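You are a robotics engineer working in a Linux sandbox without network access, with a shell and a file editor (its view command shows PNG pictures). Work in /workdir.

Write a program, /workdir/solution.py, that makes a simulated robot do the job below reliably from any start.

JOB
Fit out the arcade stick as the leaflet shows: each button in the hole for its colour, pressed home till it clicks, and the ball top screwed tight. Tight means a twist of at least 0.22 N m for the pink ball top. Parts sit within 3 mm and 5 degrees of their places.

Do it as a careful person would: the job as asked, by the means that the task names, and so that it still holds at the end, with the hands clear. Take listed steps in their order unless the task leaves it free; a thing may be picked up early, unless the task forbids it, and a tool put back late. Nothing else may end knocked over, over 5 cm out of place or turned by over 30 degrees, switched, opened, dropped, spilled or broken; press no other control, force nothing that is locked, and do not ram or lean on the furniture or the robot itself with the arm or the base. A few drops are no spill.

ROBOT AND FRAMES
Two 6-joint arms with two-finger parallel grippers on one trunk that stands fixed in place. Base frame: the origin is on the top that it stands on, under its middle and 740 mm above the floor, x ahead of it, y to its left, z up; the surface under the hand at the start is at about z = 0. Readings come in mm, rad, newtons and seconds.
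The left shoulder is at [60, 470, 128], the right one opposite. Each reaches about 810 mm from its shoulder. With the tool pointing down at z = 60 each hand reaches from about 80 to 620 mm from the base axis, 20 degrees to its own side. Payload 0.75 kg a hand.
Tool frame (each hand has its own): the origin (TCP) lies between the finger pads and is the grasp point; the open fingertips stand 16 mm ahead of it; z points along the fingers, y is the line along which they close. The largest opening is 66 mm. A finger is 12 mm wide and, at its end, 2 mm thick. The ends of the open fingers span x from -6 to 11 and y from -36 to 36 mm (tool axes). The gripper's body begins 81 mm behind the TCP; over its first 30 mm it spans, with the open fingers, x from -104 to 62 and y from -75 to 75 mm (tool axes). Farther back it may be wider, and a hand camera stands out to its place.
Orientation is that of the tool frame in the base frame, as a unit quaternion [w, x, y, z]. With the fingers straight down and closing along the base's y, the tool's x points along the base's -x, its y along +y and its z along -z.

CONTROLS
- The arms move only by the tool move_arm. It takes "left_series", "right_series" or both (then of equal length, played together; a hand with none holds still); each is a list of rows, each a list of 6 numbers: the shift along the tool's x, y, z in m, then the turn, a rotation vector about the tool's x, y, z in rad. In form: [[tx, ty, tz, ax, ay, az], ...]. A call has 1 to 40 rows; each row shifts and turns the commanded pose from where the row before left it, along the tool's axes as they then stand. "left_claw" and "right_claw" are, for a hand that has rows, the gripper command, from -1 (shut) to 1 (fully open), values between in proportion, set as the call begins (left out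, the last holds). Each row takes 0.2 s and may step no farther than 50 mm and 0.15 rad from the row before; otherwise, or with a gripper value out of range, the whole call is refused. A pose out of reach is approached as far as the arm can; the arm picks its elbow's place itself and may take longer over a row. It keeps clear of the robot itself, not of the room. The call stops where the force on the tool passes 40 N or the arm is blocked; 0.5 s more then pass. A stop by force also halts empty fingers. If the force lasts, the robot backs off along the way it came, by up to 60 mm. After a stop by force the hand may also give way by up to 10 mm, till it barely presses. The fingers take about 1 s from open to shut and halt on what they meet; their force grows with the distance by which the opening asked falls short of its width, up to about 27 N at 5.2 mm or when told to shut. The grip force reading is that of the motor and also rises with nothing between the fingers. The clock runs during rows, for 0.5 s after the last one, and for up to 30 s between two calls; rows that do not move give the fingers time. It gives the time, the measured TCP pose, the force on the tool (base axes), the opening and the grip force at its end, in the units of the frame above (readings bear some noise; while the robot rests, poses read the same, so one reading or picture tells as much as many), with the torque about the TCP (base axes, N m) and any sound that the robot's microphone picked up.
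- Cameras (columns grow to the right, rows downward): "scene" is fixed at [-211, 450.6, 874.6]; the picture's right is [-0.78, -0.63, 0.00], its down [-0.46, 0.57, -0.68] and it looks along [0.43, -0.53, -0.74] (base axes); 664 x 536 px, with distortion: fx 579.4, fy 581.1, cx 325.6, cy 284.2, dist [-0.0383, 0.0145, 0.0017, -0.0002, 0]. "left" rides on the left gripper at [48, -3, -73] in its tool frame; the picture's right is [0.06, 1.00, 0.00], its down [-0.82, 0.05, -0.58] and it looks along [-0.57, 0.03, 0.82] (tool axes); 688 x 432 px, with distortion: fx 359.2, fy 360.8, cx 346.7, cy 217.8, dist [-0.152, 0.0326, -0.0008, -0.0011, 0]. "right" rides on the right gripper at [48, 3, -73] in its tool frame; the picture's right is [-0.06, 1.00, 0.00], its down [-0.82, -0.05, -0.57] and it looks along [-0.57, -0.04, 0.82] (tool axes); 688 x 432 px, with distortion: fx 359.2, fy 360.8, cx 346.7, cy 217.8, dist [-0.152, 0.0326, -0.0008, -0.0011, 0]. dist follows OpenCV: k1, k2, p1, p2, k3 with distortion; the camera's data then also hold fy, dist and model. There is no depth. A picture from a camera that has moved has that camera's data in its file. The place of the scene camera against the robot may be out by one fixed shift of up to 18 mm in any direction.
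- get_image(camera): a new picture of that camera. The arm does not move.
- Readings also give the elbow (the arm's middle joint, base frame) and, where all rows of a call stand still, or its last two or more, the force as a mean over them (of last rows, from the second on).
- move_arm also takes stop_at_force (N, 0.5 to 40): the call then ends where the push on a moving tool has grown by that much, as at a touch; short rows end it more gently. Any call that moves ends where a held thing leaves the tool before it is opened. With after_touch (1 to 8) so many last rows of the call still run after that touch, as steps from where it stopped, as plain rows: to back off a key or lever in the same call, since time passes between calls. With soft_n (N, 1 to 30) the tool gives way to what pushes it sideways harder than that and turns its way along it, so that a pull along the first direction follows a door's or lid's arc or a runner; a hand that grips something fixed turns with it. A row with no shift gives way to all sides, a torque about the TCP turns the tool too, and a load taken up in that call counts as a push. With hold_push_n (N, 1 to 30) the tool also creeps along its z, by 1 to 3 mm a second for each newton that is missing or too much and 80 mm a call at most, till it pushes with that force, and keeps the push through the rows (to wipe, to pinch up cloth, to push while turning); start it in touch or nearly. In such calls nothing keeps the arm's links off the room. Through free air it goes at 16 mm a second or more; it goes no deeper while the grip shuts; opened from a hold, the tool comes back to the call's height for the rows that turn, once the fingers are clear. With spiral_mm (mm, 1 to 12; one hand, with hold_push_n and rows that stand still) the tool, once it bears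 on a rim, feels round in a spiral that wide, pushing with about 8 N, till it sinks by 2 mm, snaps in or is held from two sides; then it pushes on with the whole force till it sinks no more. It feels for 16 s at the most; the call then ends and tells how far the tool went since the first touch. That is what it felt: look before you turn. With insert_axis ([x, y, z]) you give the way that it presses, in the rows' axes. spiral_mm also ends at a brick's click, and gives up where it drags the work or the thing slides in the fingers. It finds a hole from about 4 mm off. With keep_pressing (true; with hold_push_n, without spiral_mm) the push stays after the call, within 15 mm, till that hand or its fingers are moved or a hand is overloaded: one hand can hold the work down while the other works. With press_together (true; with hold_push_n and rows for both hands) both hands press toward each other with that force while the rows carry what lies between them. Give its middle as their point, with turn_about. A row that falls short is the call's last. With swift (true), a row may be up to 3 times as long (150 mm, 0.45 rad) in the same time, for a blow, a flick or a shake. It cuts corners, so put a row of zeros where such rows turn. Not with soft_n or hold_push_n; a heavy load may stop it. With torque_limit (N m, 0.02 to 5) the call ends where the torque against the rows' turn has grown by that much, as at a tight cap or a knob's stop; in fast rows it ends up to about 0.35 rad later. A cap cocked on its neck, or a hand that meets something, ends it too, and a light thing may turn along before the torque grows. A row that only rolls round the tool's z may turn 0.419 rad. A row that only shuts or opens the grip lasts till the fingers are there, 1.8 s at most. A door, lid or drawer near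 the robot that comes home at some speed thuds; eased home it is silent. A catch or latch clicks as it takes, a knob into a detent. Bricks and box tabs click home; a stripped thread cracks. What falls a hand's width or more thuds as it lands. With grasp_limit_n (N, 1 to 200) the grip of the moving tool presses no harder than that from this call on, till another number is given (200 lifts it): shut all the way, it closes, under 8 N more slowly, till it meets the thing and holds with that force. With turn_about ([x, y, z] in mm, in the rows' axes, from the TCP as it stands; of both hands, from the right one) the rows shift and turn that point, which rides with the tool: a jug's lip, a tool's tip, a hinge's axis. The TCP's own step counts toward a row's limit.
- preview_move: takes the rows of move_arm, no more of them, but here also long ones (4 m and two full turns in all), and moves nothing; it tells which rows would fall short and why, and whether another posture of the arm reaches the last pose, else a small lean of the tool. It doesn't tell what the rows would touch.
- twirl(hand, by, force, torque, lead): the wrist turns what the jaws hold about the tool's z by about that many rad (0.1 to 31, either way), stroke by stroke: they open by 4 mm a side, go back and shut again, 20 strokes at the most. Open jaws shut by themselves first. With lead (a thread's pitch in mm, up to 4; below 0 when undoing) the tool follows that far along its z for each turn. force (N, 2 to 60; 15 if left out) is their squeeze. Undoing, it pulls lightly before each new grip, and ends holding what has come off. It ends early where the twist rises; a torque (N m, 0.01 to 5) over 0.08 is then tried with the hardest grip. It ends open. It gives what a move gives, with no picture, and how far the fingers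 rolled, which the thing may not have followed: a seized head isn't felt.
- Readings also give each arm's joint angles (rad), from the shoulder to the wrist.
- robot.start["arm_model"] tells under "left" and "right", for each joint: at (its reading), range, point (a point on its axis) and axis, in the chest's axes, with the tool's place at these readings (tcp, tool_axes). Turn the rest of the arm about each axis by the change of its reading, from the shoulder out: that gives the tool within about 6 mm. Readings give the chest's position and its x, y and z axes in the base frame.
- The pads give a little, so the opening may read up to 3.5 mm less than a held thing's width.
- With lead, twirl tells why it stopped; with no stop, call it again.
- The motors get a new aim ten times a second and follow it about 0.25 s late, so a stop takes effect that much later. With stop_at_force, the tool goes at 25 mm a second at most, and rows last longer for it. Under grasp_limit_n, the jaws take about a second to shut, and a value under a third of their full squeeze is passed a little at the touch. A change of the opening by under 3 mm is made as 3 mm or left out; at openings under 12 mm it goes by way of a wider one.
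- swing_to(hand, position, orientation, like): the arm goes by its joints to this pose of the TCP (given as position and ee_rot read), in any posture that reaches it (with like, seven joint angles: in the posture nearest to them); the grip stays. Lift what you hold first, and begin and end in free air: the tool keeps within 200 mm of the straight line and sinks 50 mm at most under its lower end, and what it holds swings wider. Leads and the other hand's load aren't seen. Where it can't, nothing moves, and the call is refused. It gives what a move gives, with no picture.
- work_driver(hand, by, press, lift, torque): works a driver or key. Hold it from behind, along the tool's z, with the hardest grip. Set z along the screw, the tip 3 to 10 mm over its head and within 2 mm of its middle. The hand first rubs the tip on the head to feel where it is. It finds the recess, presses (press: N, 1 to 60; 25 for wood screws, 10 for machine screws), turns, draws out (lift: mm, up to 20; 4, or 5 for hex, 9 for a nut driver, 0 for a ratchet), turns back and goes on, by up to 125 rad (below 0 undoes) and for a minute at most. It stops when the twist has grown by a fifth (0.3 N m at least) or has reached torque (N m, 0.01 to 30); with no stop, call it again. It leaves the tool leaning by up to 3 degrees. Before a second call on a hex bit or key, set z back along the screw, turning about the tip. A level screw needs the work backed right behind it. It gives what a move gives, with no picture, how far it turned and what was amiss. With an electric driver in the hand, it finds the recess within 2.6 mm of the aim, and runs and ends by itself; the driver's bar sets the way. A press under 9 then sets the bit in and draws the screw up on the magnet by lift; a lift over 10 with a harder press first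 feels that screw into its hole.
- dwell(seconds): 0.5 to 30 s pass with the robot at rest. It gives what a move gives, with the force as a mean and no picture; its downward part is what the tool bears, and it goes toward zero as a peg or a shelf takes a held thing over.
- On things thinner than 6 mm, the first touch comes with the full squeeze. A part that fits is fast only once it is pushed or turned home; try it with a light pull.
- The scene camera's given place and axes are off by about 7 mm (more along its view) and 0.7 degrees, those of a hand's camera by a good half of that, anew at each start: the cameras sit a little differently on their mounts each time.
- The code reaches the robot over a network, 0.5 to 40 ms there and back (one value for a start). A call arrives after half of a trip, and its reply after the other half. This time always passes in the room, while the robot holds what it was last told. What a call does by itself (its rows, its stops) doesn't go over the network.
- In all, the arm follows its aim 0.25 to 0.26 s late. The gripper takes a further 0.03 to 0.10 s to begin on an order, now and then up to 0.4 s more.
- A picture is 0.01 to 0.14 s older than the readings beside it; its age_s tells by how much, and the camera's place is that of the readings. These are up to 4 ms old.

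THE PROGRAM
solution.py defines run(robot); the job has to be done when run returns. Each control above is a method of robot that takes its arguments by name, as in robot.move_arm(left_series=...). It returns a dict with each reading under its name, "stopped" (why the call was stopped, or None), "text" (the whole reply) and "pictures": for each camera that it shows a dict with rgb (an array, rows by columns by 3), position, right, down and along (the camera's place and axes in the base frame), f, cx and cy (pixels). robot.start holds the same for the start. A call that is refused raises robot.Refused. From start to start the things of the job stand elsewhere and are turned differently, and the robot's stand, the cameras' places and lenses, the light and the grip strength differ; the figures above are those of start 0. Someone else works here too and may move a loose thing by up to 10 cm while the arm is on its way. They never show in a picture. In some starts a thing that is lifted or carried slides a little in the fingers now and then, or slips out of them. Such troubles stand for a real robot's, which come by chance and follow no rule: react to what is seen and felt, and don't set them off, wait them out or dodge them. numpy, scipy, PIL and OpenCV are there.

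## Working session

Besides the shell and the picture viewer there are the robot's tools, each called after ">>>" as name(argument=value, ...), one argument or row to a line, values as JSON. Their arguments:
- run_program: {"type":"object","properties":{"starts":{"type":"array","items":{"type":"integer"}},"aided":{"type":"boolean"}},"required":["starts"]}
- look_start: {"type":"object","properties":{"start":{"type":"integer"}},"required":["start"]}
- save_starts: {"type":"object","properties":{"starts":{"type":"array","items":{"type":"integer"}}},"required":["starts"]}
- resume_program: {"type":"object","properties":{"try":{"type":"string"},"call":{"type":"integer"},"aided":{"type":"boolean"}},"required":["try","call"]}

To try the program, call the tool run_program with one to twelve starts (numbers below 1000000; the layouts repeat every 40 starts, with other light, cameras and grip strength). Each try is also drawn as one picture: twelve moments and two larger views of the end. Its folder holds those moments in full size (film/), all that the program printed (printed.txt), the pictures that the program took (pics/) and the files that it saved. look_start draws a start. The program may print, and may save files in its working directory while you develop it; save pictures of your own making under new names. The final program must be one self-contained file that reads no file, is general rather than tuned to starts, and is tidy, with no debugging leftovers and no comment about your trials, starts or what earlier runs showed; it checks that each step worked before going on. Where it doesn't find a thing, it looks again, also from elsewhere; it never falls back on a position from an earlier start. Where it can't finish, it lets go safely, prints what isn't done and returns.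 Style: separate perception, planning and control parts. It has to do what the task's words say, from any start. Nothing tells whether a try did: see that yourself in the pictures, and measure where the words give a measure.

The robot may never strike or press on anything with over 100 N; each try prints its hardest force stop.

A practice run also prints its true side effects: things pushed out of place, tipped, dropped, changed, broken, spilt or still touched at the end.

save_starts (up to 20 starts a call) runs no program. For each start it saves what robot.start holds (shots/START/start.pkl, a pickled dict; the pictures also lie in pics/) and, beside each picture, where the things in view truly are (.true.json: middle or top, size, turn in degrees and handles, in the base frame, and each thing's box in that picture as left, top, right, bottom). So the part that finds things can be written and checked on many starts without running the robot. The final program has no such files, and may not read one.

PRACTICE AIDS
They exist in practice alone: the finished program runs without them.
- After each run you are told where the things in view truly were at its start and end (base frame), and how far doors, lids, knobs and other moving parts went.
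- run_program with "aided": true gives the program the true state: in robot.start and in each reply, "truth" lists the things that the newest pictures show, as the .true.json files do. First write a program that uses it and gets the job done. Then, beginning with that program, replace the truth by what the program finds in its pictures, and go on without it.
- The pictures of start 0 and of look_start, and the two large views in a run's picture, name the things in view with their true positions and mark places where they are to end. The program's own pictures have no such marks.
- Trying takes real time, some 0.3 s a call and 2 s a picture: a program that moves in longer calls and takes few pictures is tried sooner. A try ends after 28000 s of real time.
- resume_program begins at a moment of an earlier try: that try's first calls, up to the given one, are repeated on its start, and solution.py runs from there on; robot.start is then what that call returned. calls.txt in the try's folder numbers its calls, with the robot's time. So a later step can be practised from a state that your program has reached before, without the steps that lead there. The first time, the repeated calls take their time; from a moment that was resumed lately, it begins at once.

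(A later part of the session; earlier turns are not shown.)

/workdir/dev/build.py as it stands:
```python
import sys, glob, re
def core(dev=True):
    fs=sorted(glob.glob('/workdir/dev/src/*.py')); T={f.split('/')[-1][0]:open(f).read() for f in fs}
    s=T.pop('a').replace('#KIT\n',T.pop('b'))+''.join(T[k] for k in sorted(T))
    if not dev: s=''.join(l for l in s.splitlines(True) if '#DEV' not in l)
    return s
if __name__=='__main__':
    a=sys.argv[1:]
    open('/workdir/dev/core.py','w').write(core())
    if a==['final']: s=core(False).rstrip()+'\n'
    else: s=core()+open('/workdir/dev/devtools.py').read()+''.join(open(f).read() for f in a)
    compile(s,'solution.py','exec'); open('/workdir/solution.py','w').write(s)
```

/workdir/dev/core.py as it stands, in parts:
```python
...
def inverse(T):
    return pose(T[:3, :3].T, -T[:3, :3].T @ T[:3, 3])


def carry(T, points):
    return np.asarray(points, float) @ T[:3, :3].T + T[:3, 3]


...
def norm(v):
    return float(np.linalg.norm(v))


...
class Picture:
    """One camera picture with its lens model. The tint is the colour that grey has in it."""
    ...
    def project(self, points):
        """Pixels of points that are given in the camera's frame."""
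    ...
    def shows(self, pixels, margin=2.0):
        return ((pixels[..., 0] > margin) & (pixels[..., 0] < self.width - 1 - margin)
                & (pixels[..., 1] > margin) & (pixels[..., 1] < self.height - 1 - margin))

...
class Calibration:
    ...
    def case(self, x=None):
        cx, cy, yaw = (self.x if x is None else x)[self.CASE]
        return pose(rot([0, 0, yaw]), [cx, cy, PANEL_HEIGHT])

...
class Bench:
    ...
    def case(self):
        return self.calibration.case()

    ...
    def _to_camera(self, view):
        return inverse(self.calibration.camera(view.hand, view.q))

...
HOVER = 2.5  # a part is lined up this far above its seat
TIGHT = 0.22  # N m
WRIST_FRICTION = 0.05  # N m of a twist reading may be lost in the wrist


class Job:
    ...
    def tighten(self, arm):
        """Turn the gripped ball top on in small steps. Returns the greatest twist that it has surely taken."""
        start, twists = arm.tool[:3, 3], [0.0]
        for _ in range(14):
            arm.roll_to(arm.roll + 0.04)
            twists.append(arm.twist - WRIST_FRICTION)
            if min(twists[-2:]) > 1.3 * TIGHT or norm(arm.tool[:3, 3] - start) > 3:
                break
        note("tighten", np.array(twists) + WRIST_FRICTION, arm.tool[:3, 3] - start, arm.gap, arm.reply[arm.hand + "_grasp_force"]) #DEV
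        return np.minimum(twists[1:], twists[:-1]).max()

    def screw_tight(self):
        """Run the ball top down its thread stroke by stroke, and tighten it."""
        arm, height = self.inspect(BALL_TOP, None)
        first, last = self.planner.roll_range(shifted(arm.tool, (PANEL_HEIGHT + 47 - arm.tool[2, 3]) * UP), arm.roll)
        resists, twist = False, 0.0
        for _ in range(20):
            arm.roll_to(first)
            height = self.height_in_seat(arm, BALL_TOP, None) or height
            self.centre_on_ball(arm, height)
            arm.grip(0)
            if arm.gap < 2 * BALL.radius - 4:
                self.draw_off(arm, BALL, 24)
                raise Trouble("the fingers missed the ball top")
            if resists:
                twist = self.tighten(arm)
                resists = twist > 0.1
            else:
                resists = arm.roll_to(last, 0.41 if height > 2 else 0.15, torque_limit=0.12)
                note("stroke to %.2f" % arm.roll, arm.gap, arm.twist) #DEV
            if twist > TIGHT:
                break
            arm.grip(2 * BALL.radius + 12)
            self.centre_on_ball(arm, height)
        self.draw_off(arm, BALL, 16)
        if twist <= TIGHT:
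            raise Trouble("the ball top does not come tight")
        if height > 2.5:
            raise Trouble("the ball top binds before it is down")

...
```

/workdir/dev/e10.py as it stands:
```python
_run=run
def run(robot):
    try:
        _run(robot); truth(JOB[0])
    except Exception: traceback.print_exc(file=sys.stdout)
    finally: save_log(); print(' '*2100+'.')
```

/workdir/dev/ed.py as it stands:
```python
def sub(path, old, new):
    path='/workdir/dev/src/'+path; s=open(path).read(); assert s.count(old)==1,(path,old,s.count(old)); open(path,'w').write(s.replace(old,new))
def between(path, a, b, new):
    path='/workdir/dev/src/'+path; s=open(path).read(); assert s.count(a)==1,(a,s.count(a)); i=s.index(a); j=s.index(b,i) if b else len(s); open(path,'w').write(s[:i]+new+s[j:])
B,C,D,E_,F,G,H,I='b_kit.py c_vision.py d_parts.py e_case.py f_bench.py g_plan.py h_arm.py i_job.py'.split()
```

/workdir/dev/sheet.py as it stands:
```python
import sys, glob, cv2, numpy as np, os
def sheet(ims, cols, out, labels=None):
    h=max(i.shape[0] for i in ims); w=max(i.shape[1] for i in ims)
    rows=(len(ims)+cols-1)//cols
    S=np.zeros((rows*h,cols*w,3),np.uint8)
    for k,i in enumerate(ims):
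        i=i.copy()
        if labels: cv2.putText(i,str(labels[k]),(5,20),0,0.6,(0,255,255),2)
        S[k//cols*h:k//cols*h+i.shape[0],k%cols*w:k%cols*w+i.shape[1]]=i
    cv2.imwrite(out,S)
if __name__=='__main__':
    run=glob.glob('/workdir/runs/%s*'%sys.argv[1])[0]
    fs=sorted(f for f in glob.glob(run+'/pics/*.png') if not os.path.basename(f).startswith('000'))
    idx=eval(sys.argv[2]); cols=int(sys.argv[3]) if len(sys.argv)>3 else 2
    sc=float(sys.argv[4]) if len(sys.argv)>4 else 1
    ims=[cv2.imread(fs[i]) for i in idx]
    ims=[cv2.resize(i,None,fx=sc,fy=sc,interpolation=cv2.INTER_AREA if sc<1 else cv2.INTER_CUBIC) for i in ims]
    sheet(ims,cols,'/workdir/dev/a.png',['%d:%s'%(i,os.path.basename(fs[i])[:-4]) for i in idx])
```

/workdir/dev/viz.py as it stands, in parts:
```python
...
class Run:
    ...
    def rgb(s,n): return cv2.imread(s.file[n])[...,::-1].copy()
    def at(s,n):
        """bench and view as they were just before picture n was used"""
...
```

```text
truly, at the end (base frame, mm): arcade stick case middle [265.0, -134.0, 44.0], turned -172.0 degrees; shaft sleeve middle [348.0, -115.0, 66.0], turned -113.0 degrees; dust washer middle [348.0, -114.0, 55.0], turned -107.0 degrees; red arcade button middle [199.0, -111.0, 48.0], turned -19.0 degrees; yellow arcade button middle [271.0, -89.0, 48.0], turned -51.0 degrees; green arcade button middle [205.0, -151.0, 48.0], turned -24.0 degrees; blue arcade button middle [167.0, -149.0, 48.0], turned 14.0 degrees; yellow arcade button middle [241.0, -146.0, 48.0], turned -10.0 degrees; blue arcade button middle [236.0, -106.0, 48.0], turned -37.0 degrees; red arcade button middle [276.0, -128.0, 48.0], turned -29.0 degrees; green arcade button middle [162.0, -109.0, 48.0], turned -28.0 degrees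; small white button middle [249.0, -203.0, 48.0], turned -117.0 degrees; small orange button middle [212.0, -208.0, 48.0], turned -109.0 degrees; small white button middle [176.0, -213.0, 48.0], turned -125.0 degrees; pink ball top middle [348.0, -114.0, 95.0], turned -164.0 degrees; white button tray middle [307.0, -476.0, 6.0], turned -88.0 degrees
 measured one
[424 801s] stroke to -1.04 33.0 -0.12
[426 802s] centred [-0.36 -0.56 -1.01] lean 0.0
[428 804s] fitted ball top q 0.95 colour 1.00 (array([0.18, 0.06, 0.12]), np.float64(0.0))
[429 805s] centred [-0.91  1.29  0.95] lean 0.0
[438 812s] tighten [0.05 0.15 0.18 0.21 0.2  0.23 0.27 0.34 0.36] [-0.05  0.09  0.1 ] 33.0 33.2
Done: all buttons have clicked home and the ball top is tight.
                                                                                                                                                                                                                                                                                                                                                                                                                                                                                                                                                                                                                                                                                                                                                                                                                                                                                                                                                                                                                                                                                                                                                                                                                                                                                                                                                                                                                                                                                                                                                                                                                                                                                                                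                                                                                                                                                                                                                                                                                                                                                                                                                                                                    .

start 181: the program ran to its end; ended at 796 s after 436 calls; force stops 0; side effects: none; picture: runs/040_start181/film.png
truly, at the start (base frame, mm): arcade stick case middle [293.0, -67.0, 44.0], turned -166.0 degrees; shaft sleeve middle [333.0, 166.0, 17.0], turned -88.0 degrees; dust washer middle [330.0, 241.0, 17.0], turned -88.0 degrees; red arcade button middle [300.0, -355.0, 18.0], turned -90.0 degrees; yellow arcade button middle [225.0, -280.0, 18.0], turned -90.0 degrees; green arcade button middle [375.0, -355.0, 18.0], turned -90.0 degrees; blue arcade button middle [225.0, -430.0, 18.0], turned -90.0 degrees; yellow arcade button middle [300.0, -430.0, 18.0], turned -90.0 degrees; blue arcade button middle [375.0, -280.0, 18.0], turned -90.0 degrees; red arcade button middle [225.0, -355.0, 18.0], turned -90.0 degrees; green arcade button middle [300.0, -280.0, 18.0], turned -90.0 degrees; small white button middle [231.0, 237.0, 18.0], turned -88.0 degrees; small orange button middle [233.0, 162.0, 18.0], turned -88.0 degrees; small white button middle [228.0, 312.0, 18.0], turned -88.0 degrees; pink ball top middle [328.0, 316.0, 20.0], turned -88.0 degrees; purple t-shirt middle [592.0, 438.0, 44.0], its own corners (two of the hem, then the upper outer ends) [[498.0, 430.0, 3.0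], [602.0, 456.0, 2.0], [511.0, 309.0, 12.0], [523.0, 497.0, 1.0]], the middle of its top edge [702.0, 406.0, 5.0], 12% lying open
truly, at the end (base frame, mm): arcade stick case middle [242.0, -68.0, 44.0], turned -167.0 degrees; shaft sleeve middle [323.0, -41.0, 66.0], turned -111.0 degrees; dust washer middle [322.0, -41.0, 55.0], turned -111.0 degrees; red arcade button middle [175.0, -52.0, 48.0], turned -43.0 degrees; yellow arcade button middle [220.0, -83.0, 48.0], turned -78.0 degrees; green arcade button middle [184.0, -91.0, 48.0], turned -42.0 degrees; blue arcade button middle [211.0, -44.0, 48.0], turned -31.0 degrees; yellow arcade button middle [244.0, -23.0, 48.0], turned -33.0 degrees; blue arcade button middle [146.0, -92.0, 48.0], turned -44.0 degrees; red arcade button middle [253.0, -62.0, 48.0], turned -61.0 degrees; green arcade button middle [137.0, -53.0, 48.0], turned -48.0 degrees; small white button middle [160.0, -155.0, 48.0], turned -88.0 degrees; small orange button middle [196.0, -146.0, 48.0], turned -85.0 degrees; small white button middle [232.0, -138.0, 48.0], turned -111.0 degrees; pink ball top middle [323.0, -41.0, 95.0], turned -169.0 degrees; white button tray middle [315.0, -360.0, 6.0], turned -90.0 degrees
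e measured one
[413 767s] stroke to -0.87 33.0 -0.1
[415 769s] centred [ 0.43 -0.58  0.11] lean 0.0
[417 770s] fitted ball top q 0.97 colour 1.00 (array([0.19, 0.06, 0.22]), np.float64(0.0))
[421 777s] centred [-0.08  0.32 -0.47] lean 0.0
[430 784s] tighten [0.05 0.19 0.22 0.21 0.22 0.26 0.3  0.35 0.35] [ 0.19 -0.11  0.07] 33.0 32.7
Done: all buttons have clicked home and the ball top is tight.
                                                                                                                                                                                                                                                                                                                                                                                                                                                                                                                                                                                                                                                                                                                                                                                                                                                                                                                                                                                                                                                                                                                                                                                                                                                                                                                                                                                                                                                                                                                                                                                                                                                                                                                                                                                                                                                                                                                                                                                                                                                                                  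                                                                                                  .

start 182: the program ran to its end; ended at 842 s after 456 calls; force stops 0; side effects: none; picture: runs/040_start182/film.png
truly, at the start (base frame, mm): arcade stick case middle [231.0, -72.0, 44.0], turned 167.0 degrees; shaft sleeve middle [322.0, 155.0, 17.0], turned -89.0 degrees; dust washer middle [321.0, 230.0, 17.0], turned -89.0 degrees; red arcade button middle [278.0, -341.0, 18.0], turned -164.0 degrees; yellow arcade button middle [225.0, -280.0, 18.0], turned -90.0 degrees; green arcade button middle [375.0, -355.0, 18.0], turned -90.0 degrees; blue arcade button middle [225.0, -430.0, 18.0], turned -90.0 degrees; yellow arcade button middle [300.0, -430.0, 18.0], turned -90.0 degrees; blue arcade button middle [375.0, -280.0, 18.0], turned -90.0 degrees; red arcade button middle [225.0, -355.0, 18.0], turned -90.0 degrees; green arcade button middle [300.0, -280.0, 18.0], turned -90.0 degrees; small white button middle [221.0, 229.0, 18.0], turned -89.0 degrees; small orange button middle [222.0, 154.0, 18.0], turned -89.0 degrees; small white button middle [219.0, 304.0, 18.0], turned -89.0 degrees; pink ball top middle [319.0, 305.0, 20.0], turned -89.0 degrees; white button tray middle [315.0, -360.0, 6.0], turned -90.0 degrees
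truly, at the end (base frame, mm): arcade stick case middle [231.0, -72.0, 44.0], turned 167.0 degrees; shaft sleeve middle [316.0, -83.0, 66.0], turned -97.0 degrees; dust washer middle [316.0, -83.0, 55.0], turned -140.0 degrees; red arcade button middle [178.0, -28.0, 48.0], turned -117.0 degrees; yellow arcade button middle [205.0, -75.0, 48.0], turned -71.0 degrees; green arcade button middle [169.0, -67.0, 48.0], turned -37.0 degrees; blue arcade button middle [214.0, -36.0, 48.0], turned -31.0 degrees; yellow arcade button middle [253.0, -32.0, 48.0], turned -35.0 degrees; blue arcade button middle [134.0, -52.0, 48.0], turned -44.0 degrees; red arcade button middle [244.0, -71.0, 48.0], turned -60.0 degrees; green arcade button middle [143.0, -13.0, 48.0], turned -45.0 degrees; small white button middle [120.0, -114.0, 48.0], turned -77.0 degrees; small orange button middle [156.0, -123.0, 48.0], turned -109.0 degrees; small white button middle [192.0, -131.0, 48.0], turned -106.0 degrees; pink ball top middle [316.0, -84.0, 95.0], turned -163.0 degrees; white button tray middle [315.0, -360.0, 6.0], turned -90.0 degrees
the measured one
[436 819s] stroke to -0.97 33.0 -0.16
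[438 821s] centred [0.08 0.32 0.89] lean 0.0
[440 822s] fitted ball top q 0.98 colour 1.00 (array([ 0.13, -0.08,  0.38]), np.float64(0.0))
[441 824s] centred [0.22 0.6  2.03] lean 0.0
[450 831s] tighten [0.05 0.17 0.22 0.23 0.29 0.32 0.32 0.41 0.41] [ 0.   -0.15 -0.06] 32.9 28.8
Done: all buttons have clicked home and the ball top is tight.
                                                                                                                                                                                                                                                                                                                                                                                                                                                                                                                                                                                                                                                                                                                                                                                                                                                                                                                                                                                                                                                                                                                                                                                                                                                                                                                                                                                                                                                                                                                                                                                                                                                                                                                                                                                                                                                                                                                                                                                                                                                                                                                                         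                                           .
```

```bash
cd /workdir; python3 dev/sm.py 040 | cut -c1-170; grep -h "tighten" runs/040_start178/printed.txt; grep -A40 "ROUTE ball" runs/040_start178/printed.txt | tail -1 >/dev/null; grep -E "stroke|fitted ball|centred|<<" runs/040_start178/printed.txt | tail -12 | cut -c1-170
```

```text
== 040_start171
[83 159s] press 17 [-1.1 0.1 -0.67] [ 2. -3.2 18.5] 1 <small white button 2 lef>
[283 526s] sunk [-0.44 -0.64 -0.06] tilt 2.8 in hand [ 2.11 0.19 12.74] [-2.99 -0.78] q 0.91 (148, 148) [-2.6 9.2 2.8] <dust washer None left 0.>
[288 536s] sunk [ 0.84 -1.15 0.03] tilt 3.4 in hand [ 2.26 0.21 12.8 ] [-6.88 -1.54] q 0.94 (137, 137) [ 2.1 -9.1 1.3] <dust washer None left 0.>
[310 578s] sunk [-1.78 -2.65 -0.72] tilt 0.8 in hand [ 0.54 0.12 23.14] [-0.18 -0.03] q 0.98 (121, 122) [-2.2 5.9 5. ] <ball top None left 0.0 N>
[405 729s] tighten ..3 0.41 0.39] [-0.64 0.01 -0.02] 33.0 30.1 <ball top None left 0.0 N>
Done 
== 040_start172
[46 96s] carried in hand [ 6.56 0.41 31.34] [-13.76 -0.52] q 0.87 gap 25.8 <small orange button 1 le>
[106 201s] hover yellow button [ 357.9 -455. 4.2] q0.96 moved [58.12 -9.4 1.87] <yellow button 4 right 0.>
[283 518s] sunk [ 1.23 -1.52 -0.51] tilt 1.0 in hand [ 4.49 0.12 12.73] [-9.08 0. ] q 0.85 (186, 194) [ 2.7 -10.2 2.8] <dust washer None left 10>
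[397 707s] tighten ..2 0.39 0.41] [-0.44 -0.17 0.08] 33.1 32.8 <ball top None right 0.0 >
Done 
== 040_start173
[294 551s] sunk [-0.53 -0.35 -1.82] tilt 0.5 in hand [ 2.62 -0.02 14.76] [-20.14 -0.22] q 0.97 (49, 54) [ 5.9 -10.7 0.2] <dust washer None left 20>
[406 743s] tighten ..8 0.34 0.38] [ 0.2 -0.49 -0.09] 33.1 31.0 <ball top None right 0.0 >
Done 
== 040_start174
[272 511s] sunk [ 1.54 -1.64 -0.95] tilt 0.4 in hand [ 2.72 0.06 29.29] [-1.2 -0.07] q 0.97 (139, 140) [ 1.3 1.5 17.1] <shaft sleeve None right >
[413 773s] tighten ..8 0.34 0.38] [0.04 0.04 0.05] 33.0 32.2 <ball top None right 0.0 >
Done 
== 040_start175
[38 88s] carried in hand [ 1.31 -0.03 24.22] [0.24 0.15] q 0.89 gap 23.9 <small white button 0 rig>
[425 747s] tighten ..2 0.4 0.43] [ 0.02 -0.2 0.16] 33.0 33.0 <ball top None left 0.0 N>
Done 
== 040_start176
[58 123s] carried in hand [ 2.03 -0.1 27.63] [0.17 0.18] q 0.95 gap 25.7 <small orange button 1 ri>
[407 722s] tighten ..3 0.36 0.34] [ 0.03 0.08 -0.17] 33.2 27.1 <ball top None left 0.0 N>
Done 
== 040_start177
[288 536s] sunk [-0.54 -0.11 -1.24] tilt 0.7 in hand [ 3.64 0.21 25.61] [-10.14 -0.58] q 0.99 (189, 201) [ 2.6 -7.5 1.2] <shaft sleeve None left 1>
[290 540s] sunk [ 0.16 0.27 -2.5 ] tilt 1.5 in hand [ 3.66 0.19 25.63] [-10.06 -0.46] q 1.00 (187, 198) [ 1.2 -3.8 -3.1] <shaft sleeve None left 1>
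[422 765s] tighten ..1 0.36 0.39] [ 0.1 -0.24 0.01] 33.1 33.3 <ball top None right 0.0 >
Done 
== 040_start178
Trouble: the fingers did not get down beside the small white button 
[333 618s] sunk [ 0.78 -0.3 -0.87] tilt 8.7 in hand [ 2.34 0.16 12.65] [-8.46 -4.81] q 0.72 (234, 247) [ 3.7 -6.2 0.2] <dust washer None left 0.>
[446 791s] tighten ..7 0.26 0.11] [-2.13 -1.74 0.19] 32.7 24.2 <ball top None left 0.0 N>
Done 
== 040_start179
[305 573s] SURPRISE [ 0. 0.01 -0.02 -0. 0.01 0. ] 2.055001781268664 <dust washer None left 10>
[414 759s] tighten ..9 0.35 0.4 ] [-0.12 -0.1 0.07] 33.0 32.7 <ball top None right 0.0 >
Done 
== 040_start180
[22 54s] hover small white button [177. 119.8 5.8] q0.90 moved [-57.28 -42.01 -0.76] <small white button 0 lef>
[33 78s] SURPRISE [-0.01 0.02 -0.01] 1.5665217546281323 <small white button 0 lef>
[61 131s] carried in hand [ 6.04 -0.09 28.14] [-9.46 0.09] q 0.93 gap 25.8 <small orange button 1 ri>
[295 555s] fitted shaft sleeve q 0.73 colour 1.00 (([-0.55, -0.06, -1. ]), (0.1)) <shaft sleeve None right >
[325 618s] sunk [-1.55 -0.37 -0.41] tilt 1.2 in hand [ 3.89 -0.09 15.63] [-1.73 0.48] q 0.94 (85, 88) [ 0. 0.7 10.3] <dust washer None right 0>
[438 812s] tighten ..7 0.34 0.36] [-0.05 0.09 0.1 ] 33.0 33.2 <ball top None right 0.0 >
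Done 
== 040_start181
[72 154s] carried in hand [ 2.29 0.02 28.29] [-0.02 -0.06] q 0.89 gap 25.9 <small orange button 1 ri>
[430 784s] tighten ..3 0.35 0.35] [ 0.19 -0.11 0.07] 33.0 32.7 <ball top None right 0.0 >
Done 
== 040_start182
[22 56s] hover small white button [171.9 272.7 6. ] q0.90 moved [-47.65 -32.32 -1.02] <small white button 0 lef>
[55 118s] sunk [ 0.42 -0.15 -1.42] tilt 0.8 in hand [ 8.78 0.16 30.06] [-18.3 -0.47] q 0.97 (74, 75) [ 1.1 -6.7 -2.4] <small orange button 1 le>
[86 174s] sunk [ 1.03 0.64 -0.09] tilt 0.7 in hand [ 5.65 -0.06 30.9 ] [-9.49 0.24] q 0.92 (64, 64) [ 0.7 -11.6 -0.1] <small white button 2 lef>
[89 178s] SURPRISE [ 0. 0.01 -0.02 -0. 0.02 0. ] 2.0493575718091672 <small white button 2 lef>
[94 187s] sunk [-0.59 -0.04 0.16] tilt 0.6 in hand [ 5.7 -0.13 30.88] [-9.57 0.4 ] q 0.92 (63, 63) [ 1.4 -9.2 -0.1] <small white button 2 lef>
[99 194s] sunk [0.17 1.16 0.73] tilt 0.6 in hand [ 5.79 -0.07 30.89] [-9.69 0.27] q 0.92 (73, 73) [-0.1 -9.2 -0.7] <small white button 2 lef>
[104 202s] sunk [ 0.75 -0.42 -1.18] tilt 0.5 in hand [ 5.88 -0.13 30.79] [-9.7 0.4] q 0.89 (59, 59) [-0.1 -3.9 -2.3] <small white button 2 lef>
Trouble: the small white button does not go in 
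[318 612s] sunk [-2.29 0.69 -0.98] tilt 0.7 in hand [ 6.69 0.27 25.04] [-18.87 -0.95] q 0.99 (51, 51) [ 5.7 -11.1 1.6] <shaft sleeve None left 2>
[323 621s] sunk [-0.06 0.19 -2.83] tilt 0.5 in hand [ 6.85 0.21 25.08] [-19.17 -0.69] q 0.97 (48, 50) [ 6.2 -12.3 -0.8] <shaft sleeve None left 2>
[450 831s] tighten ..2 0.41 0.41] [ 0. -0.15 -0.06] 32.9 28.8 <ball top None right 0.0 >
Done 
[446 791s] tighten [0.05 0.13 0.2  0.1  0.19 0.25 0.25 0.27 0.25 0.3  0.27 0.28 0.17 0.26 0.11] [-2.13 -1.74  0.19] 32.7 24.2
[411 746s] centred [ 0.31 -0.03  0.17] lean 0.0
[413 749s] fitted ball top q 1.00 colour 1.00 (array([-0.2 ,  0.15,  1.4 ]), np.float64(0.0))
[414 751s] centred [ 0.3  -0.69  1.54] lean 0.0
[416 759s] stroke to 2.59 33.1 0.03
[418 761s] centred [ 0.85 -0.14  0.59] lean 0.0
[420 764s] fitted ball top q 0.97 colour 1.00 (array([-0.2 ,  0.14,  0.58]), np.float64(0.0))
[422 767s] centred [ 0.86 -1.62  0.29] lean 0.0
[424 772s]    << stopped in row 11 (left hand): the torque grew by the amount asked; the commanded pose is now the measured one
[424 772s] stroke to -1.07 33.2 -0.11
[426 773s] centred [-0.09 -0.94  0.7 ] lean 0.0
[428 774s] fitted ball top q 0.97 colour 1.00 (array([-0.2 ,  0.14,  0.31]), np.float64(0.0))
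[431 780s] centred [-0.08 -0.71  1.97] lean 0.0
```

```bash
cd /workdir; python3 - <<'E'
import glob,re,numpy as np
for d in sorted(glob.glob('runs/0[234]*')):
    if int(d[5:8])<28: continue
    L=[l for l in open(d+'/printed.txt') if '] tighten' in l]
    out=[]
    for l in L:
        t=np.array(l.split('[')[2].split(']')[0].split(),float); dr=np.array(l.split('[')[3].split(']')[0].split(),float)
        out.append('%.2f n%d drift %.1f F%s'%(np.minimum(t[1:],t[:-1]).max(),len(t)-1,np.linalg.norm(dr),l.split()[-1]))
    if L and (len(L)>1 or float(out[-1][:4])<0.335): print(d[5:],out)
E
python3 - <<'E'
import pickle,numpy as np
np.set_printoptions(precision=2,suppress=True,linewidth=170)
L=pickle.load(open('/workdir/runs/040_start178/log.pkl','rb'))
for n in range(427,448):
    c=L['calls'][n]; r=c[2]
    if c[0]=='move_arm': print(n+1,np.array(r['left_position']),np.array(r['left_contact_force']),np.array(r['left_ft_torque']),r['left_finger_gap'],r['left_grasp_force'],np.array(r['left_joint angles'])[[0,1,3,4,5,6]])
E
```

```text
028_start34 ['0.32 n14 drift 0.7 F27.3']
031_start156 ['0.31 n14 drift 0.5 F21.8']
040_start178 ['0.27 n14 drift 2.8 F24.2']
429 [279.6  30.9 109. ] [-1.4  4.5 -0.1] [-0.14  0.    0.01] 47.1 0.0 [ 1.11  0.5   1.25 -0.01  1.39  2.52]
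430 [280.9  29.2 102.8] [ 0.6 -0.8  1.8] [0.11 0.13 0.03] 47.1 0.0 [ 1.11  0.52  1.25 -0.01  1.38  2.5 ]
431 [280.8  29.6 103.2] [-3.4  4.9 -2.7] [-0.1  -0.12 -0.01] 47.1 0.0 [ 1.11  0.52  1.24 -0.01  1.39  2.5 ]
432 [280.8  29.2 103.8] [-1.6  5.2 -2.4] [-0.16 -0.11 -0.02] 33.4 24.2 [ 1.11  0.52  1.24 -0.01  1.39  2.5 ]
433 [280.8  29.2 103.8] [-2.2  4.1  0.6] [-0.11 -0.17  0.13] 33.4 23.6 [ 1.11  0.52  1.24 -0.01  1.39  2.47]
434 [280.8  29.2 103.8] [-2.3  5.5 -0.4] [ 0.01 -0.06  0.2 ] 33.4 23.4 [ 1.11  0.52  1.24 -0.01  1.4   2.43]
435 [280.7  29.1 103.8] [-1.3 -0.9 -0.8] [ 0.11 -0.03  0.1 ] 33.4 24.2 [ 1.11  0.52  1.24 -0.01  1.4   2.39]
436 [280.5  28.9 103.8] [-1.5  1.3  0. ] [ 0.07 -0.05  0.19] 33.2 23.8 [ 1.11  0.52  1.24 -0.    1.4   2.35]
437 [280.3  28.4 103.9] [-1.2  1.3  0. ] [0.12 0.05 0.25] 33.2 23.8 [ 1.11  0.52  1.24 -0.    1.39  2.31]
438 [280.2  28.3 103.9] [-2.1  0.7  0.6] [0.01 0.13 0.25] 33.2 24.4 [ 1.11  0.52  1.24 -0.    1.39  2.28]
439 [280.   28.2 104. ] [-2.8  3.1 -3.3] [-0.07  0.    0.27] 33.2 23.7 [ 1.11  0.52  1.24 -0.01  1.39  2.24]
440 [280.   28.4 104. ] [-2.8  3.4 -4.9] [-0.09 -0.02  0.25] 33.2 24.0 [ 1.11  0.52  1.24 -0.    1.4   2.2 ]
441 [280.   28.3 104. ] [-2.5  1.5  0.2] [0.05 0.14 0.3 ] 33.1 24.2 [ 1.11  0.52  1.24 -0.    1.4   2.16]
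442 [279.9  28.2 104.1] [-2.1  2.  -0.3] [-0.01  0.1   0.27] 33.1 24.0 [ 1.11  0.52  1.24 -0.    1.4   2.12]
443 [279.8  28.2 104.1] [-3.5  1.2  0.6] [-0.02  0.11  0.28] 33.1 24.0 [ 1.11  0.52  1.24 -0.    1.4   2.08]
444 [279.6  28.2 104. ] [-2.8  0.7 -1.7] [ 0.11 -0.04  0.17] 33.1 24.7 [ 1.11  0.52  1.24 -0.    1.4   2.03]
445 [279.2  27.9 104. ] [-3.5  2.1 -2.1] [-0.09  0.04  0.26] 32.7 23.8 [ 1.11  0.52  1.24 -0.    1.4   2.  ]
446 [278.6  27.5 104.1] [-3.   1.8 -0.1] [0.06 0.04 0.11] 32.7 24.2 [ 1.11  0.52  1.24 -0.    1.4   1.95]
447 [280.1  28.  104.1] [ 0.  -0.3 -0.4] [0.14 0.13 0.04] 50.5 0.1 [ 1.11  0.52  1.24 -0.01  1.4   1.94]
448 [282.2  26.5 132.6] [ 0.2 -0.1 -4.2] [-0.1  -0.07 -0.01] 50.5 0.1 [ 1.11  0.51  1.15 -0.01  1.49  1.94]
```

```bash
cd /workdir/dev; python3 - <<'E'
from ed import *
sub(I,'''TIGHT = 0.22  # N m
''','''TIGHT = 0.22  # N m
AMPLY_TIGHT = 1.3 * TIGHT
''')
sub(I,"if min(twists[-2:]) > 1.3 * TIGHT or","if min(twists[-2:]) > AMPLY_TIGHT or")
sub(I,'''        """Run the ball top down its thread stroke by stroke, and tighten it."""''','''        """Run the ball top down its thread stroke by stroke, and tighten it, with a new grip if the fingers slip."""''')
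sub(I,"resists, twist = False, 0.0","resists, twists = False, [0.0]")
sub(I,'''                twist = self.tighten(arm)
                resists = twist > 0.1
''','''                twists.append(self.tighten(arm))
                resists = twists[-1] > 0.1
''')
sub(I,'''            if twist > TIGHT:
                break
''','''            if twists[-1] > AMPLY_TIGHT or sum(twist > TIGHT for twist in twists) == 3:
                break
''')
sub(I,"if twist <= TIGHT:","if max(twists) <= TIGHT:")
E
python3 lint.py; ls ../shots | wc -l; ls ../shots/7/pics; python3 - <<'E'
import json,glob,cv2,numpy as np,sys
sys.path.insert(0,'/workdir/dev')
from sheet import sheet
ims=[];lab=[]
for d in sorted(glob.glob('/workdir/shots/*'),key=lambda d:int(d.split('/')[-1])):
    T=json.load(open(d+'/pics/000_scene.true.json')); T=T if isinstance(T,list) else T.get('things',T)
    for t in T:
        if 'leaflet' in t['name']:
            k=[v for a,v in t.items() if 'box' in a][0]; im=cv2.imread(d+'/pics/000_scene.png')[max(0,int(k[1])):int(k[3]),max(0,int(k[0])):int(k[2])]
            ims.append(cv2.resize(im,(230,230),interpolation=cv2.INTER_CUBIC)); lab.append(d.split('/')[-1])
print(len(ims),lab)
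if ims: sheet(ims[:40],8,'/workdir/dev/a.png',lab[:40])
E
```

```text
2310 lines; long: []
unused ['run']
unknown set()
60
000_left.json
000_left.png
000_left.true.json
000_right.json
000_right.png
000_right.true.json
000_scene.json
000_scene.png
000_scene.true.json
1 ['31']
```

```bash
cd /workdir/dev; python3 - <<'E'
import json,glob,cv2,numpy as np,sys
from viz import *
ims=[];lab=[]
for d in sorted(glob.glob('/workdir/runs/040*'))+sorted(glob.glob('/workdir/runs/033*')):
    r=Run(d.split('/')[-1]); best=None
    for n in sorted(r.views)[:12]:
        b,v=r.at(n); T=b._to_camera(v); y=-20+round((b.case[1,3]+60)/50)*50 if False else None
        cy=[-20,-70,-120][int(np.clip(round((-60-b.case[1,3])/48),0,2))]
        P=np.array([[540,cy+190,10],[540,cy-190,10],[600,cy-190,200],[600,cy+190,200.]]); px=v.picture.project(carry(T,P))
        g=np.array([[540+60*a,cy+190*(1-2*c),10+190*a] for a in np.linspace(0,1,6) for c in np.linspace(0,1,6)]); s=v.picture.shows(v.picture.project(carry(T,g))).mean()
        if best is None or s>best[0]: best=(s,n)
    ims.append(cv2.resize(r.rgb(best[1])[:260,:,::-1],None,fx=.6,fy=.6,interpolation=cv2.INTER_AREA)); lab.append(d[-3:])
sheet(ims,4,'/workdir/dev/a.png',lab)
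E
```

```text
(no output)
```

View /workdir/dev/a.png

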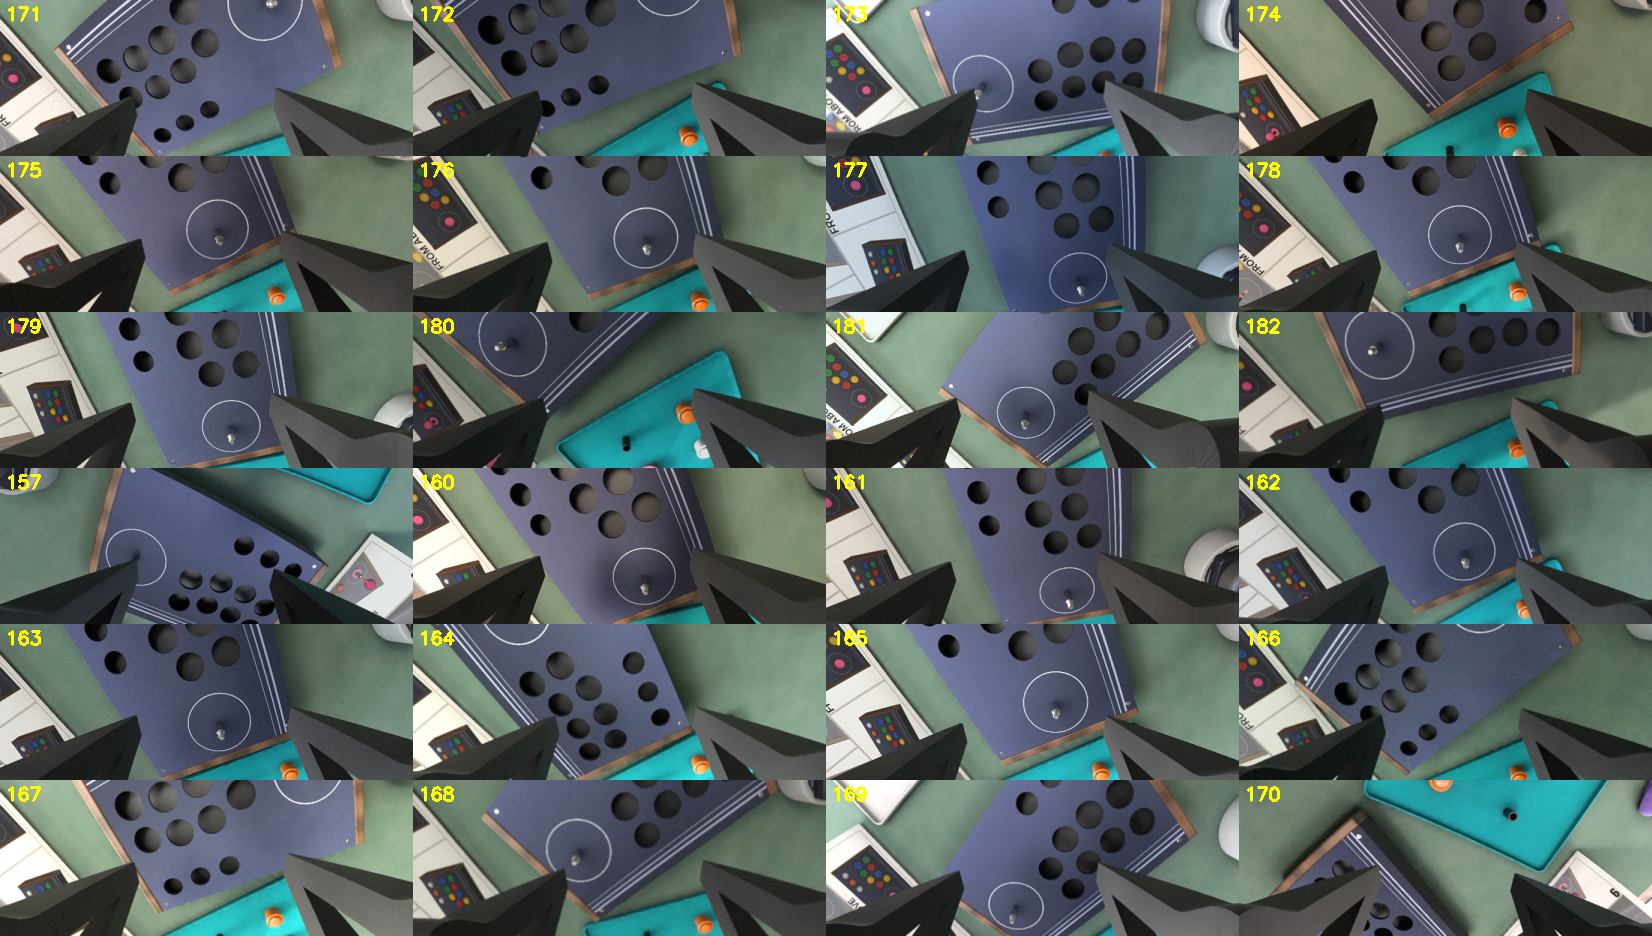

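```bash
cd /workdir/dev; python3 - <<'E'
import json,glob,cv2,numpy as np,sys,pickle
from viz import *
ims=[];lab=[]
for s in range(40):
    d='/workdir/shots/%d'%s
    try: st=pickle.load(open(d+'/start.pkl','rb'))
    except Exception: continue
    p=Picture(st['pictures']['scene']); T=json.load(open(d+'/pics/000_scene.true.json')); T=T if isinstance(T,list) else T.get('things',T)
    tr=[t for t in T if t['name'].startswith('yellow')]
    y=np.mean([t['centre'][1] for t in tr])+335 if len(tr)==2 else -70
    c=p.project(carry(inverse(p.read_pose),np.array([585,y,133.]))).astype(int)
    im=cv2.copyMakeBorder(st['pictures']['scene']['rgb'][...,::-1].copy(),200,200,200,200,cv2.BORDER_CONSTANT)[c[1]+200-90:c[1]+200+90,c[0]+200-90:c[0]+200+90]
    ims.append(cv2.resize(im,(200,200),interpolation=cv2.INTER_CUBIC)); lab.append(str(s))
print(len(ims)); sheet(ims,8,'/workdir/dev/a.png',lab)
E
```

```text
40
```

View /workdir/dev/a.png

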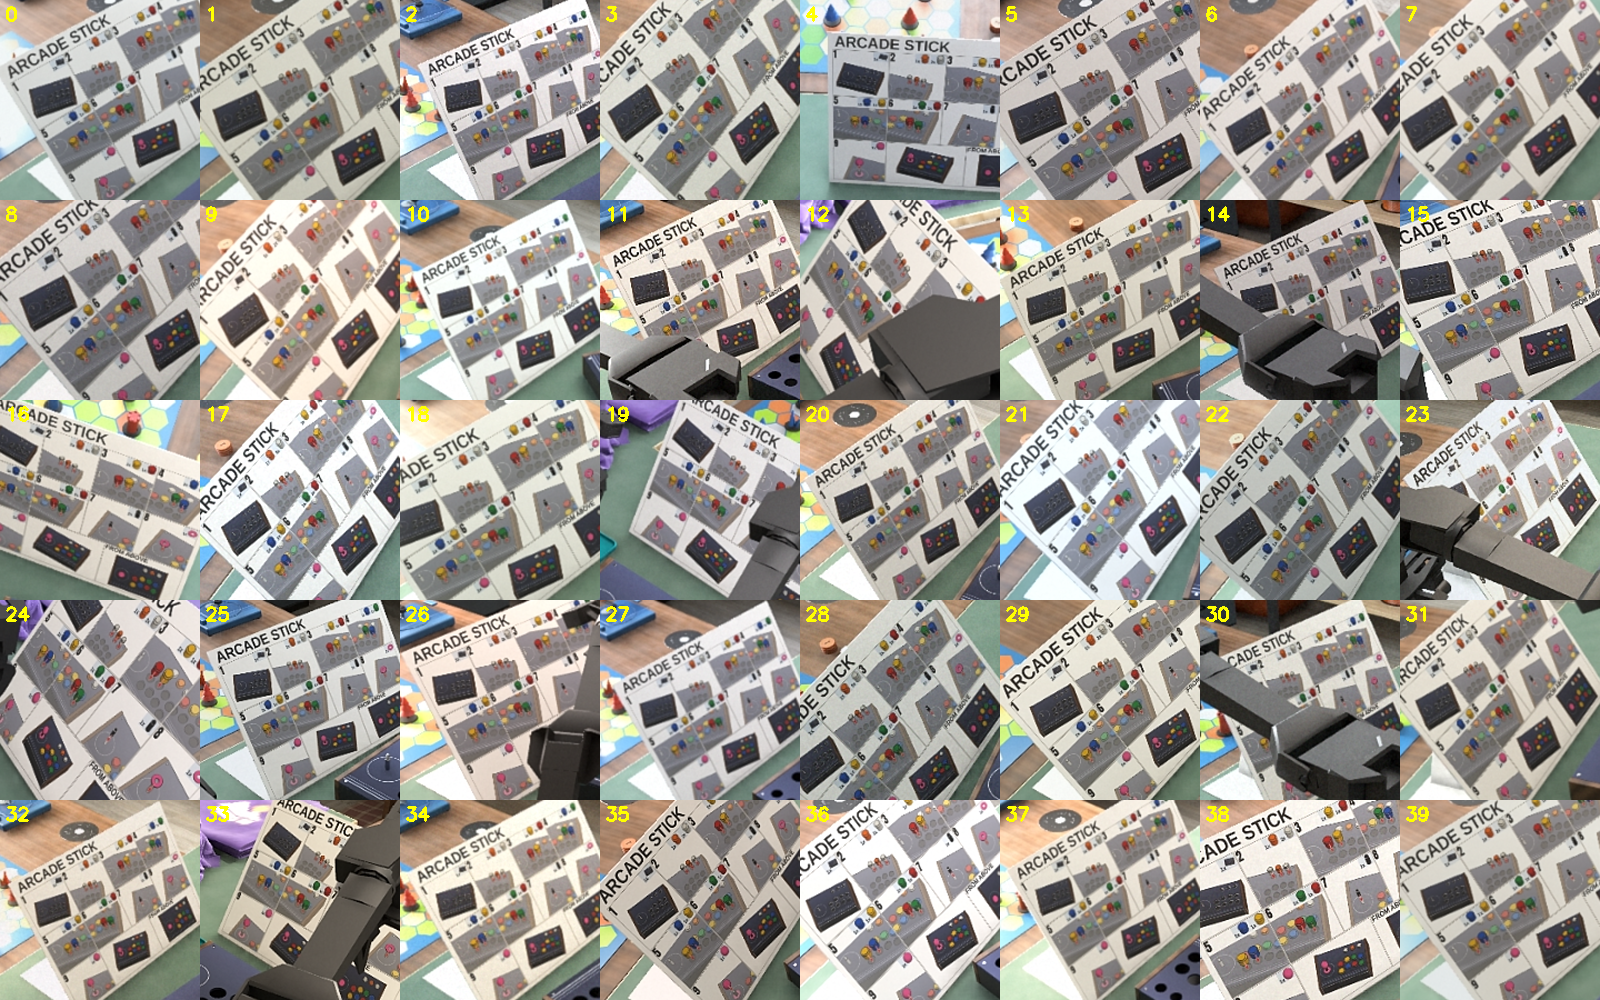

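```bash
cd /workdir; python3 dev/build.py final; cp solution.py dev/final_040.py; cp -r dev/src dev/src_040; python3 dev/build.py dev/e10.py
```

```text
(no output)
```

>>> run_program(
  starts=[183,184,185,186,187,188,189,190,191,192,193,194],
)

```text
start 183: the program ran to its end; ended at 816 s after 437 calls; force stops 0; side effects: none; picture: runs/041_start183/film.png
truly, at the start (base frame, mm): arcade stick case middle [280.0, -60.0, 44.0], turned -90.0 degrees; shaft sleeve middle [311.0, 188.0, 17.0], turned -102.0 degrees; dust washer middle [327.0, 261.0, 17.0], turned -102.0 degrees; red arcade button middle [306.0, -365.0, 18.0], turned 146.0 degrees; yellow arcade button middle [213.0, -304.0, 18.0], turned -88.0 degrees; green arcade button middle [365.0, -375.0, 18.0], turned -88.0 degrees; blue arcade button middle [218.0, -454.0, 18.0], turned -88.0 degrees; yellow arcade button middle [292.0, -452.0, 18.0], turned -88.0 degrees; blue arcade button middle [363.0, -300.0, 18.0], turned -88.0 degrees; red arcade button middle [215.0, -379.0, 18.0], turned -88.0 degrees; green arcade button middle [288.0, -302.0, 18.0], turned -88.0 degrees; small white button middle [230.0, 282.0, 18.0], turned -102.0 degrees; small orange button middle [214.0, 209.0, 18.0], turned -102.0 degrees; small white button middle [246.0, 355.0, 18.0], turned -102.0 degrees; pink ball top middle [343.0, 334.0, 20.0], turned -102.0 degrees; white button tray middle [305.0, -382.0, 6.0], turned -88.0 degrees
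truly, at the end (base frame, mm): arcade stick case middle [280.0, -60.0, 44.0], turned -90.0 degrees; shaft sleeve middle [272.0, 25.0, 66.0], turned -122.0 degrees; dust washer middle [272.0, 25.0, 55.0], turned -133.0 degrees; red arcade button middle [249.0, -122.0, 48.0], turned -175.0 degrees; yellow arcade button middle [236.0, -48.0, 48.0], turned -67.0 degrees; green arcade button middle [289.0, -122.0, 48.0], turned -45.0 degrees; blue arcade button middle [249.0, -85.0, 48.0], turned -31.0 degrees; yellow arcade button middle [289.0, -85.0, 48.0], turned -33.0 degrees; blue arcade button middle [282.0, -159.0, 48.0], turned -65.0 degrees; red arcade button middle [276.0, -48.0, 48.0], turned -56.0 degrees; green arcade button middle [242.0, -159.0, 48.0], turned -64.0 degrees; small white button middle [346.0, -159.0, 48.0], turned -77.0 degrees; small orange button middle [346.0, -122.0, 48.0], turned -118.0 degrees; small white button middle [346.0, -85.0, 48.0], turned -134.0 degrees; pink ball top middle [272.0, 25.0, 95.0], turned -180.0 degrees; white button tray middle [305.0, -382.0, 6.0], turned -88.0 degrees
w the measured one
[418 797s] stroke to -1.02 33.0 -0.18
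[420 799s] centred [0.55 0.02 0.64] lean 0.0
[422 800s] fitted ball top q 0.95 colour 1.00 (array([-0.15,  0.18,  0.28]), np.float64(0.0))
[423 802s] centred [ 1.05 -0.47  1.87] lean 0.0
[431 808s] tighten [0.05 0.18 0.24 0.27 0.3  0.29 0.36 0.4 ] [-0.19 -0.08  0.02] 33.0 30.1
Done: all buttons have clicked home and the ball top is tight.
                                                                                                                                                                                                                                                                                                                                                                                                                                                                                                                                                                                                                                                                                                                                                                                                                                                                                                                                                                                                                                                                                                                                                                                                                                                                                                                                                                                                                                                                                                                                                                                                                                                                                                                                                                                                                                                                                                                                                                                                                                                                                                                                           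                                         .

start 184: the program ran to its end; ended at 761 s after 421 calls; force stops 0; side effects: none; picture: runs/041_start184/film.png
truly, at the start (base frame, mm): arcade stick case middle [255.0, -67.0, 44.0], turned 1.0 degrees; shaft sleeve middle [346.0, 168.0, 17.0], turned -83.0 degrees; dust washer middle [336.0, 243.0, 17.0], turned -83.0 degrees; red arcade button middle [294.0, -355.0, 18.0], turned -88.0 degrees; yellow arcade button middle [217.0, -282.0, 18.0], turned -88.0 degrees; green arcade button middle [369.0, -352.0, 18.0], turned -88.0 degrees; blue arcade button middle [222.0, -432.0, 18.0], turned -88.0 degrees; yellow arcade button middle [297.0, -430.0, 18.0], turned -88.0 degrees; blue arcade button middle [367.0, -277.0, 18.0], turned -88.0 degrees; red arcade button middle [219.0, -357.0, 18.0], turned -88.0 degrees; green arcade button middle [292.0, -280.0, 18.0], turned -88.0 degrees; small white button middle [237.0, 230.0, 18.0], turned -83.0 degrees; small orange button middle [246.0, 156.0, 18.0], turned -83.0 degrees; small white button middle [228.0, 305.0, 18.0], turned -83.0 degrees; pink ball top middle [327.0, 317.0, 20.0], turned -83.0 degrees; purple t-shirt middle [592.0, 438.0, 44.0], its own corners (two of the hem, then the upper outer ends) [[498.0, 430.0, 3.0], [602.0, 456.0, 2.0], [511.0, 309.0, 12.0], [523.0, 497.0, 1.0]], the middle of its top edge [702.0, 406.0, 5.0], 12% lying open
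truly, at the end (base frame, mm): arcade stick case middle [252.0, -71.0, 44.0], turned 3.0 degrees; shaft sleeve middle [168.0, -84.0, 66.0], turned -120.0 degrees; dust washer middle [167.0, -84.0, 55.0], turned -120.0 degrees; red arcade button middle [240.0, -76.0, 48.0], turned -48.0 degrees; yellow arcade button middle [243.0, -116.0, 48.0], turned -77.0 degrees; green arcade button middle [353.0, -103.0, 48.0], turned -54.0 degrees; blue arcade button middle [351.0, -63.0, 48.0], turned -44.0 degrees; yellow arcade button middle [276.0, -61.0, 48.0], turned -36.0 degrees; blue arcade button middle [279.0, -100.0, 48.0], turned -62.0 degrees; red arcade button middle [316.0, -98.0, 48.0], turned -66.0 degrees; green arcade button middle [313.0, -58.0, 48.0], turned -63.0 degrees; small white button middle [347.0, 1.0, 48.0], turned -89.0 degrees; small orange button middle [310.0, -2.0, 48.0], turned -83.0 degrees; small white button middle [273.0, -4.0, 48.0], turned -97.0 degrees; pink ball top middle [168.0, -84.0, 95.0], turned 180.0 degrees; white button tray middle [309.0, -359.0, 6.0], turned -88.0 degrees
asured one
[399 734s] stroke to -0.53 33.7 -0.19
[401 736s] centred [-1.26  0.86  1.33] lean 0.0
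[403 738s] fitted ball top q 0.91 colour 1.00 (array([-0.21,  0.27,  0.13]), np.float64(0.0))
[406 743s] centred [-0.96 -0.06 -1.35] lean 0.0
[415 750s] tighten [0.05 0.16 0.21 0.23 0.25 0.26 0.28 0.34 0.37] [-0.2   0.37  0.02] 33.3 21.4
Done: all buttons have clicked home and the ball top is tight.
                                                                                                                                                                                                                                                                                                                                                                                                                                                                                                                                                                                                                                                                                                                                                                                                                                                                                                                                                                                                                                                                                                                                                                                                                                                                                                                                                                                                                                                                                                                                                                                                                                                                                                                                                                                                                                                                                                                                                                                                                                                                                                                                                                                   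 .

start 185: the program ran to its end; ended at 805 s after 437 calls; force stops 0; side effects: none; picture: runs/041_start185/film.png
truly, at the start (base frame, mm): arcade stick case middle [290.0, -80.0, 44.0], turned -175.0 degrees; shaft sleeve middle [344.0, 160.0, 17.0], turned -80.0 degrees; dust washer middle [331.0, 234.0, 17.0], turned -80.0 degrees; red arcade button middle [300.0, -355.0, 18.0], turned -90.0 degrees; yellow arcade button middle [225.0, -280.0, 18.0], turned -90.0 degrees; green arcade button middle [375.0, -355.0, 18.0], turned -90.0 degrees; blue arcade button middle [225.0, -430.0, 18.0], turned -90.0 degrees; yellow arcade button middle [300.0, -430.0, 18.0], turned -90.0 degrees; blue arcade button middle [375.0, -280.0, 18.0], turned -90.0 degrees; red arcade button middle [225.0, -355.0, 18.0], turned -90.0 degrees; green arcade button middle [300.0, -280.0, 18.0], turned -90.0 degrees; small white button middle [233.0, 216.0, 18.0], turned -80.0 degrees; small orange button middle [246.0, 142.0, 18.0], turned -80.0 degrees; small white button middle [219.0, 290.0, 18.0], turned -80.0 degrees; pink ball top middle [318.0, 308.0, 20.0], turned -80.0 degrees; white button tray middle [315.0, -360.0, 6.0], turned -90.0 degrees
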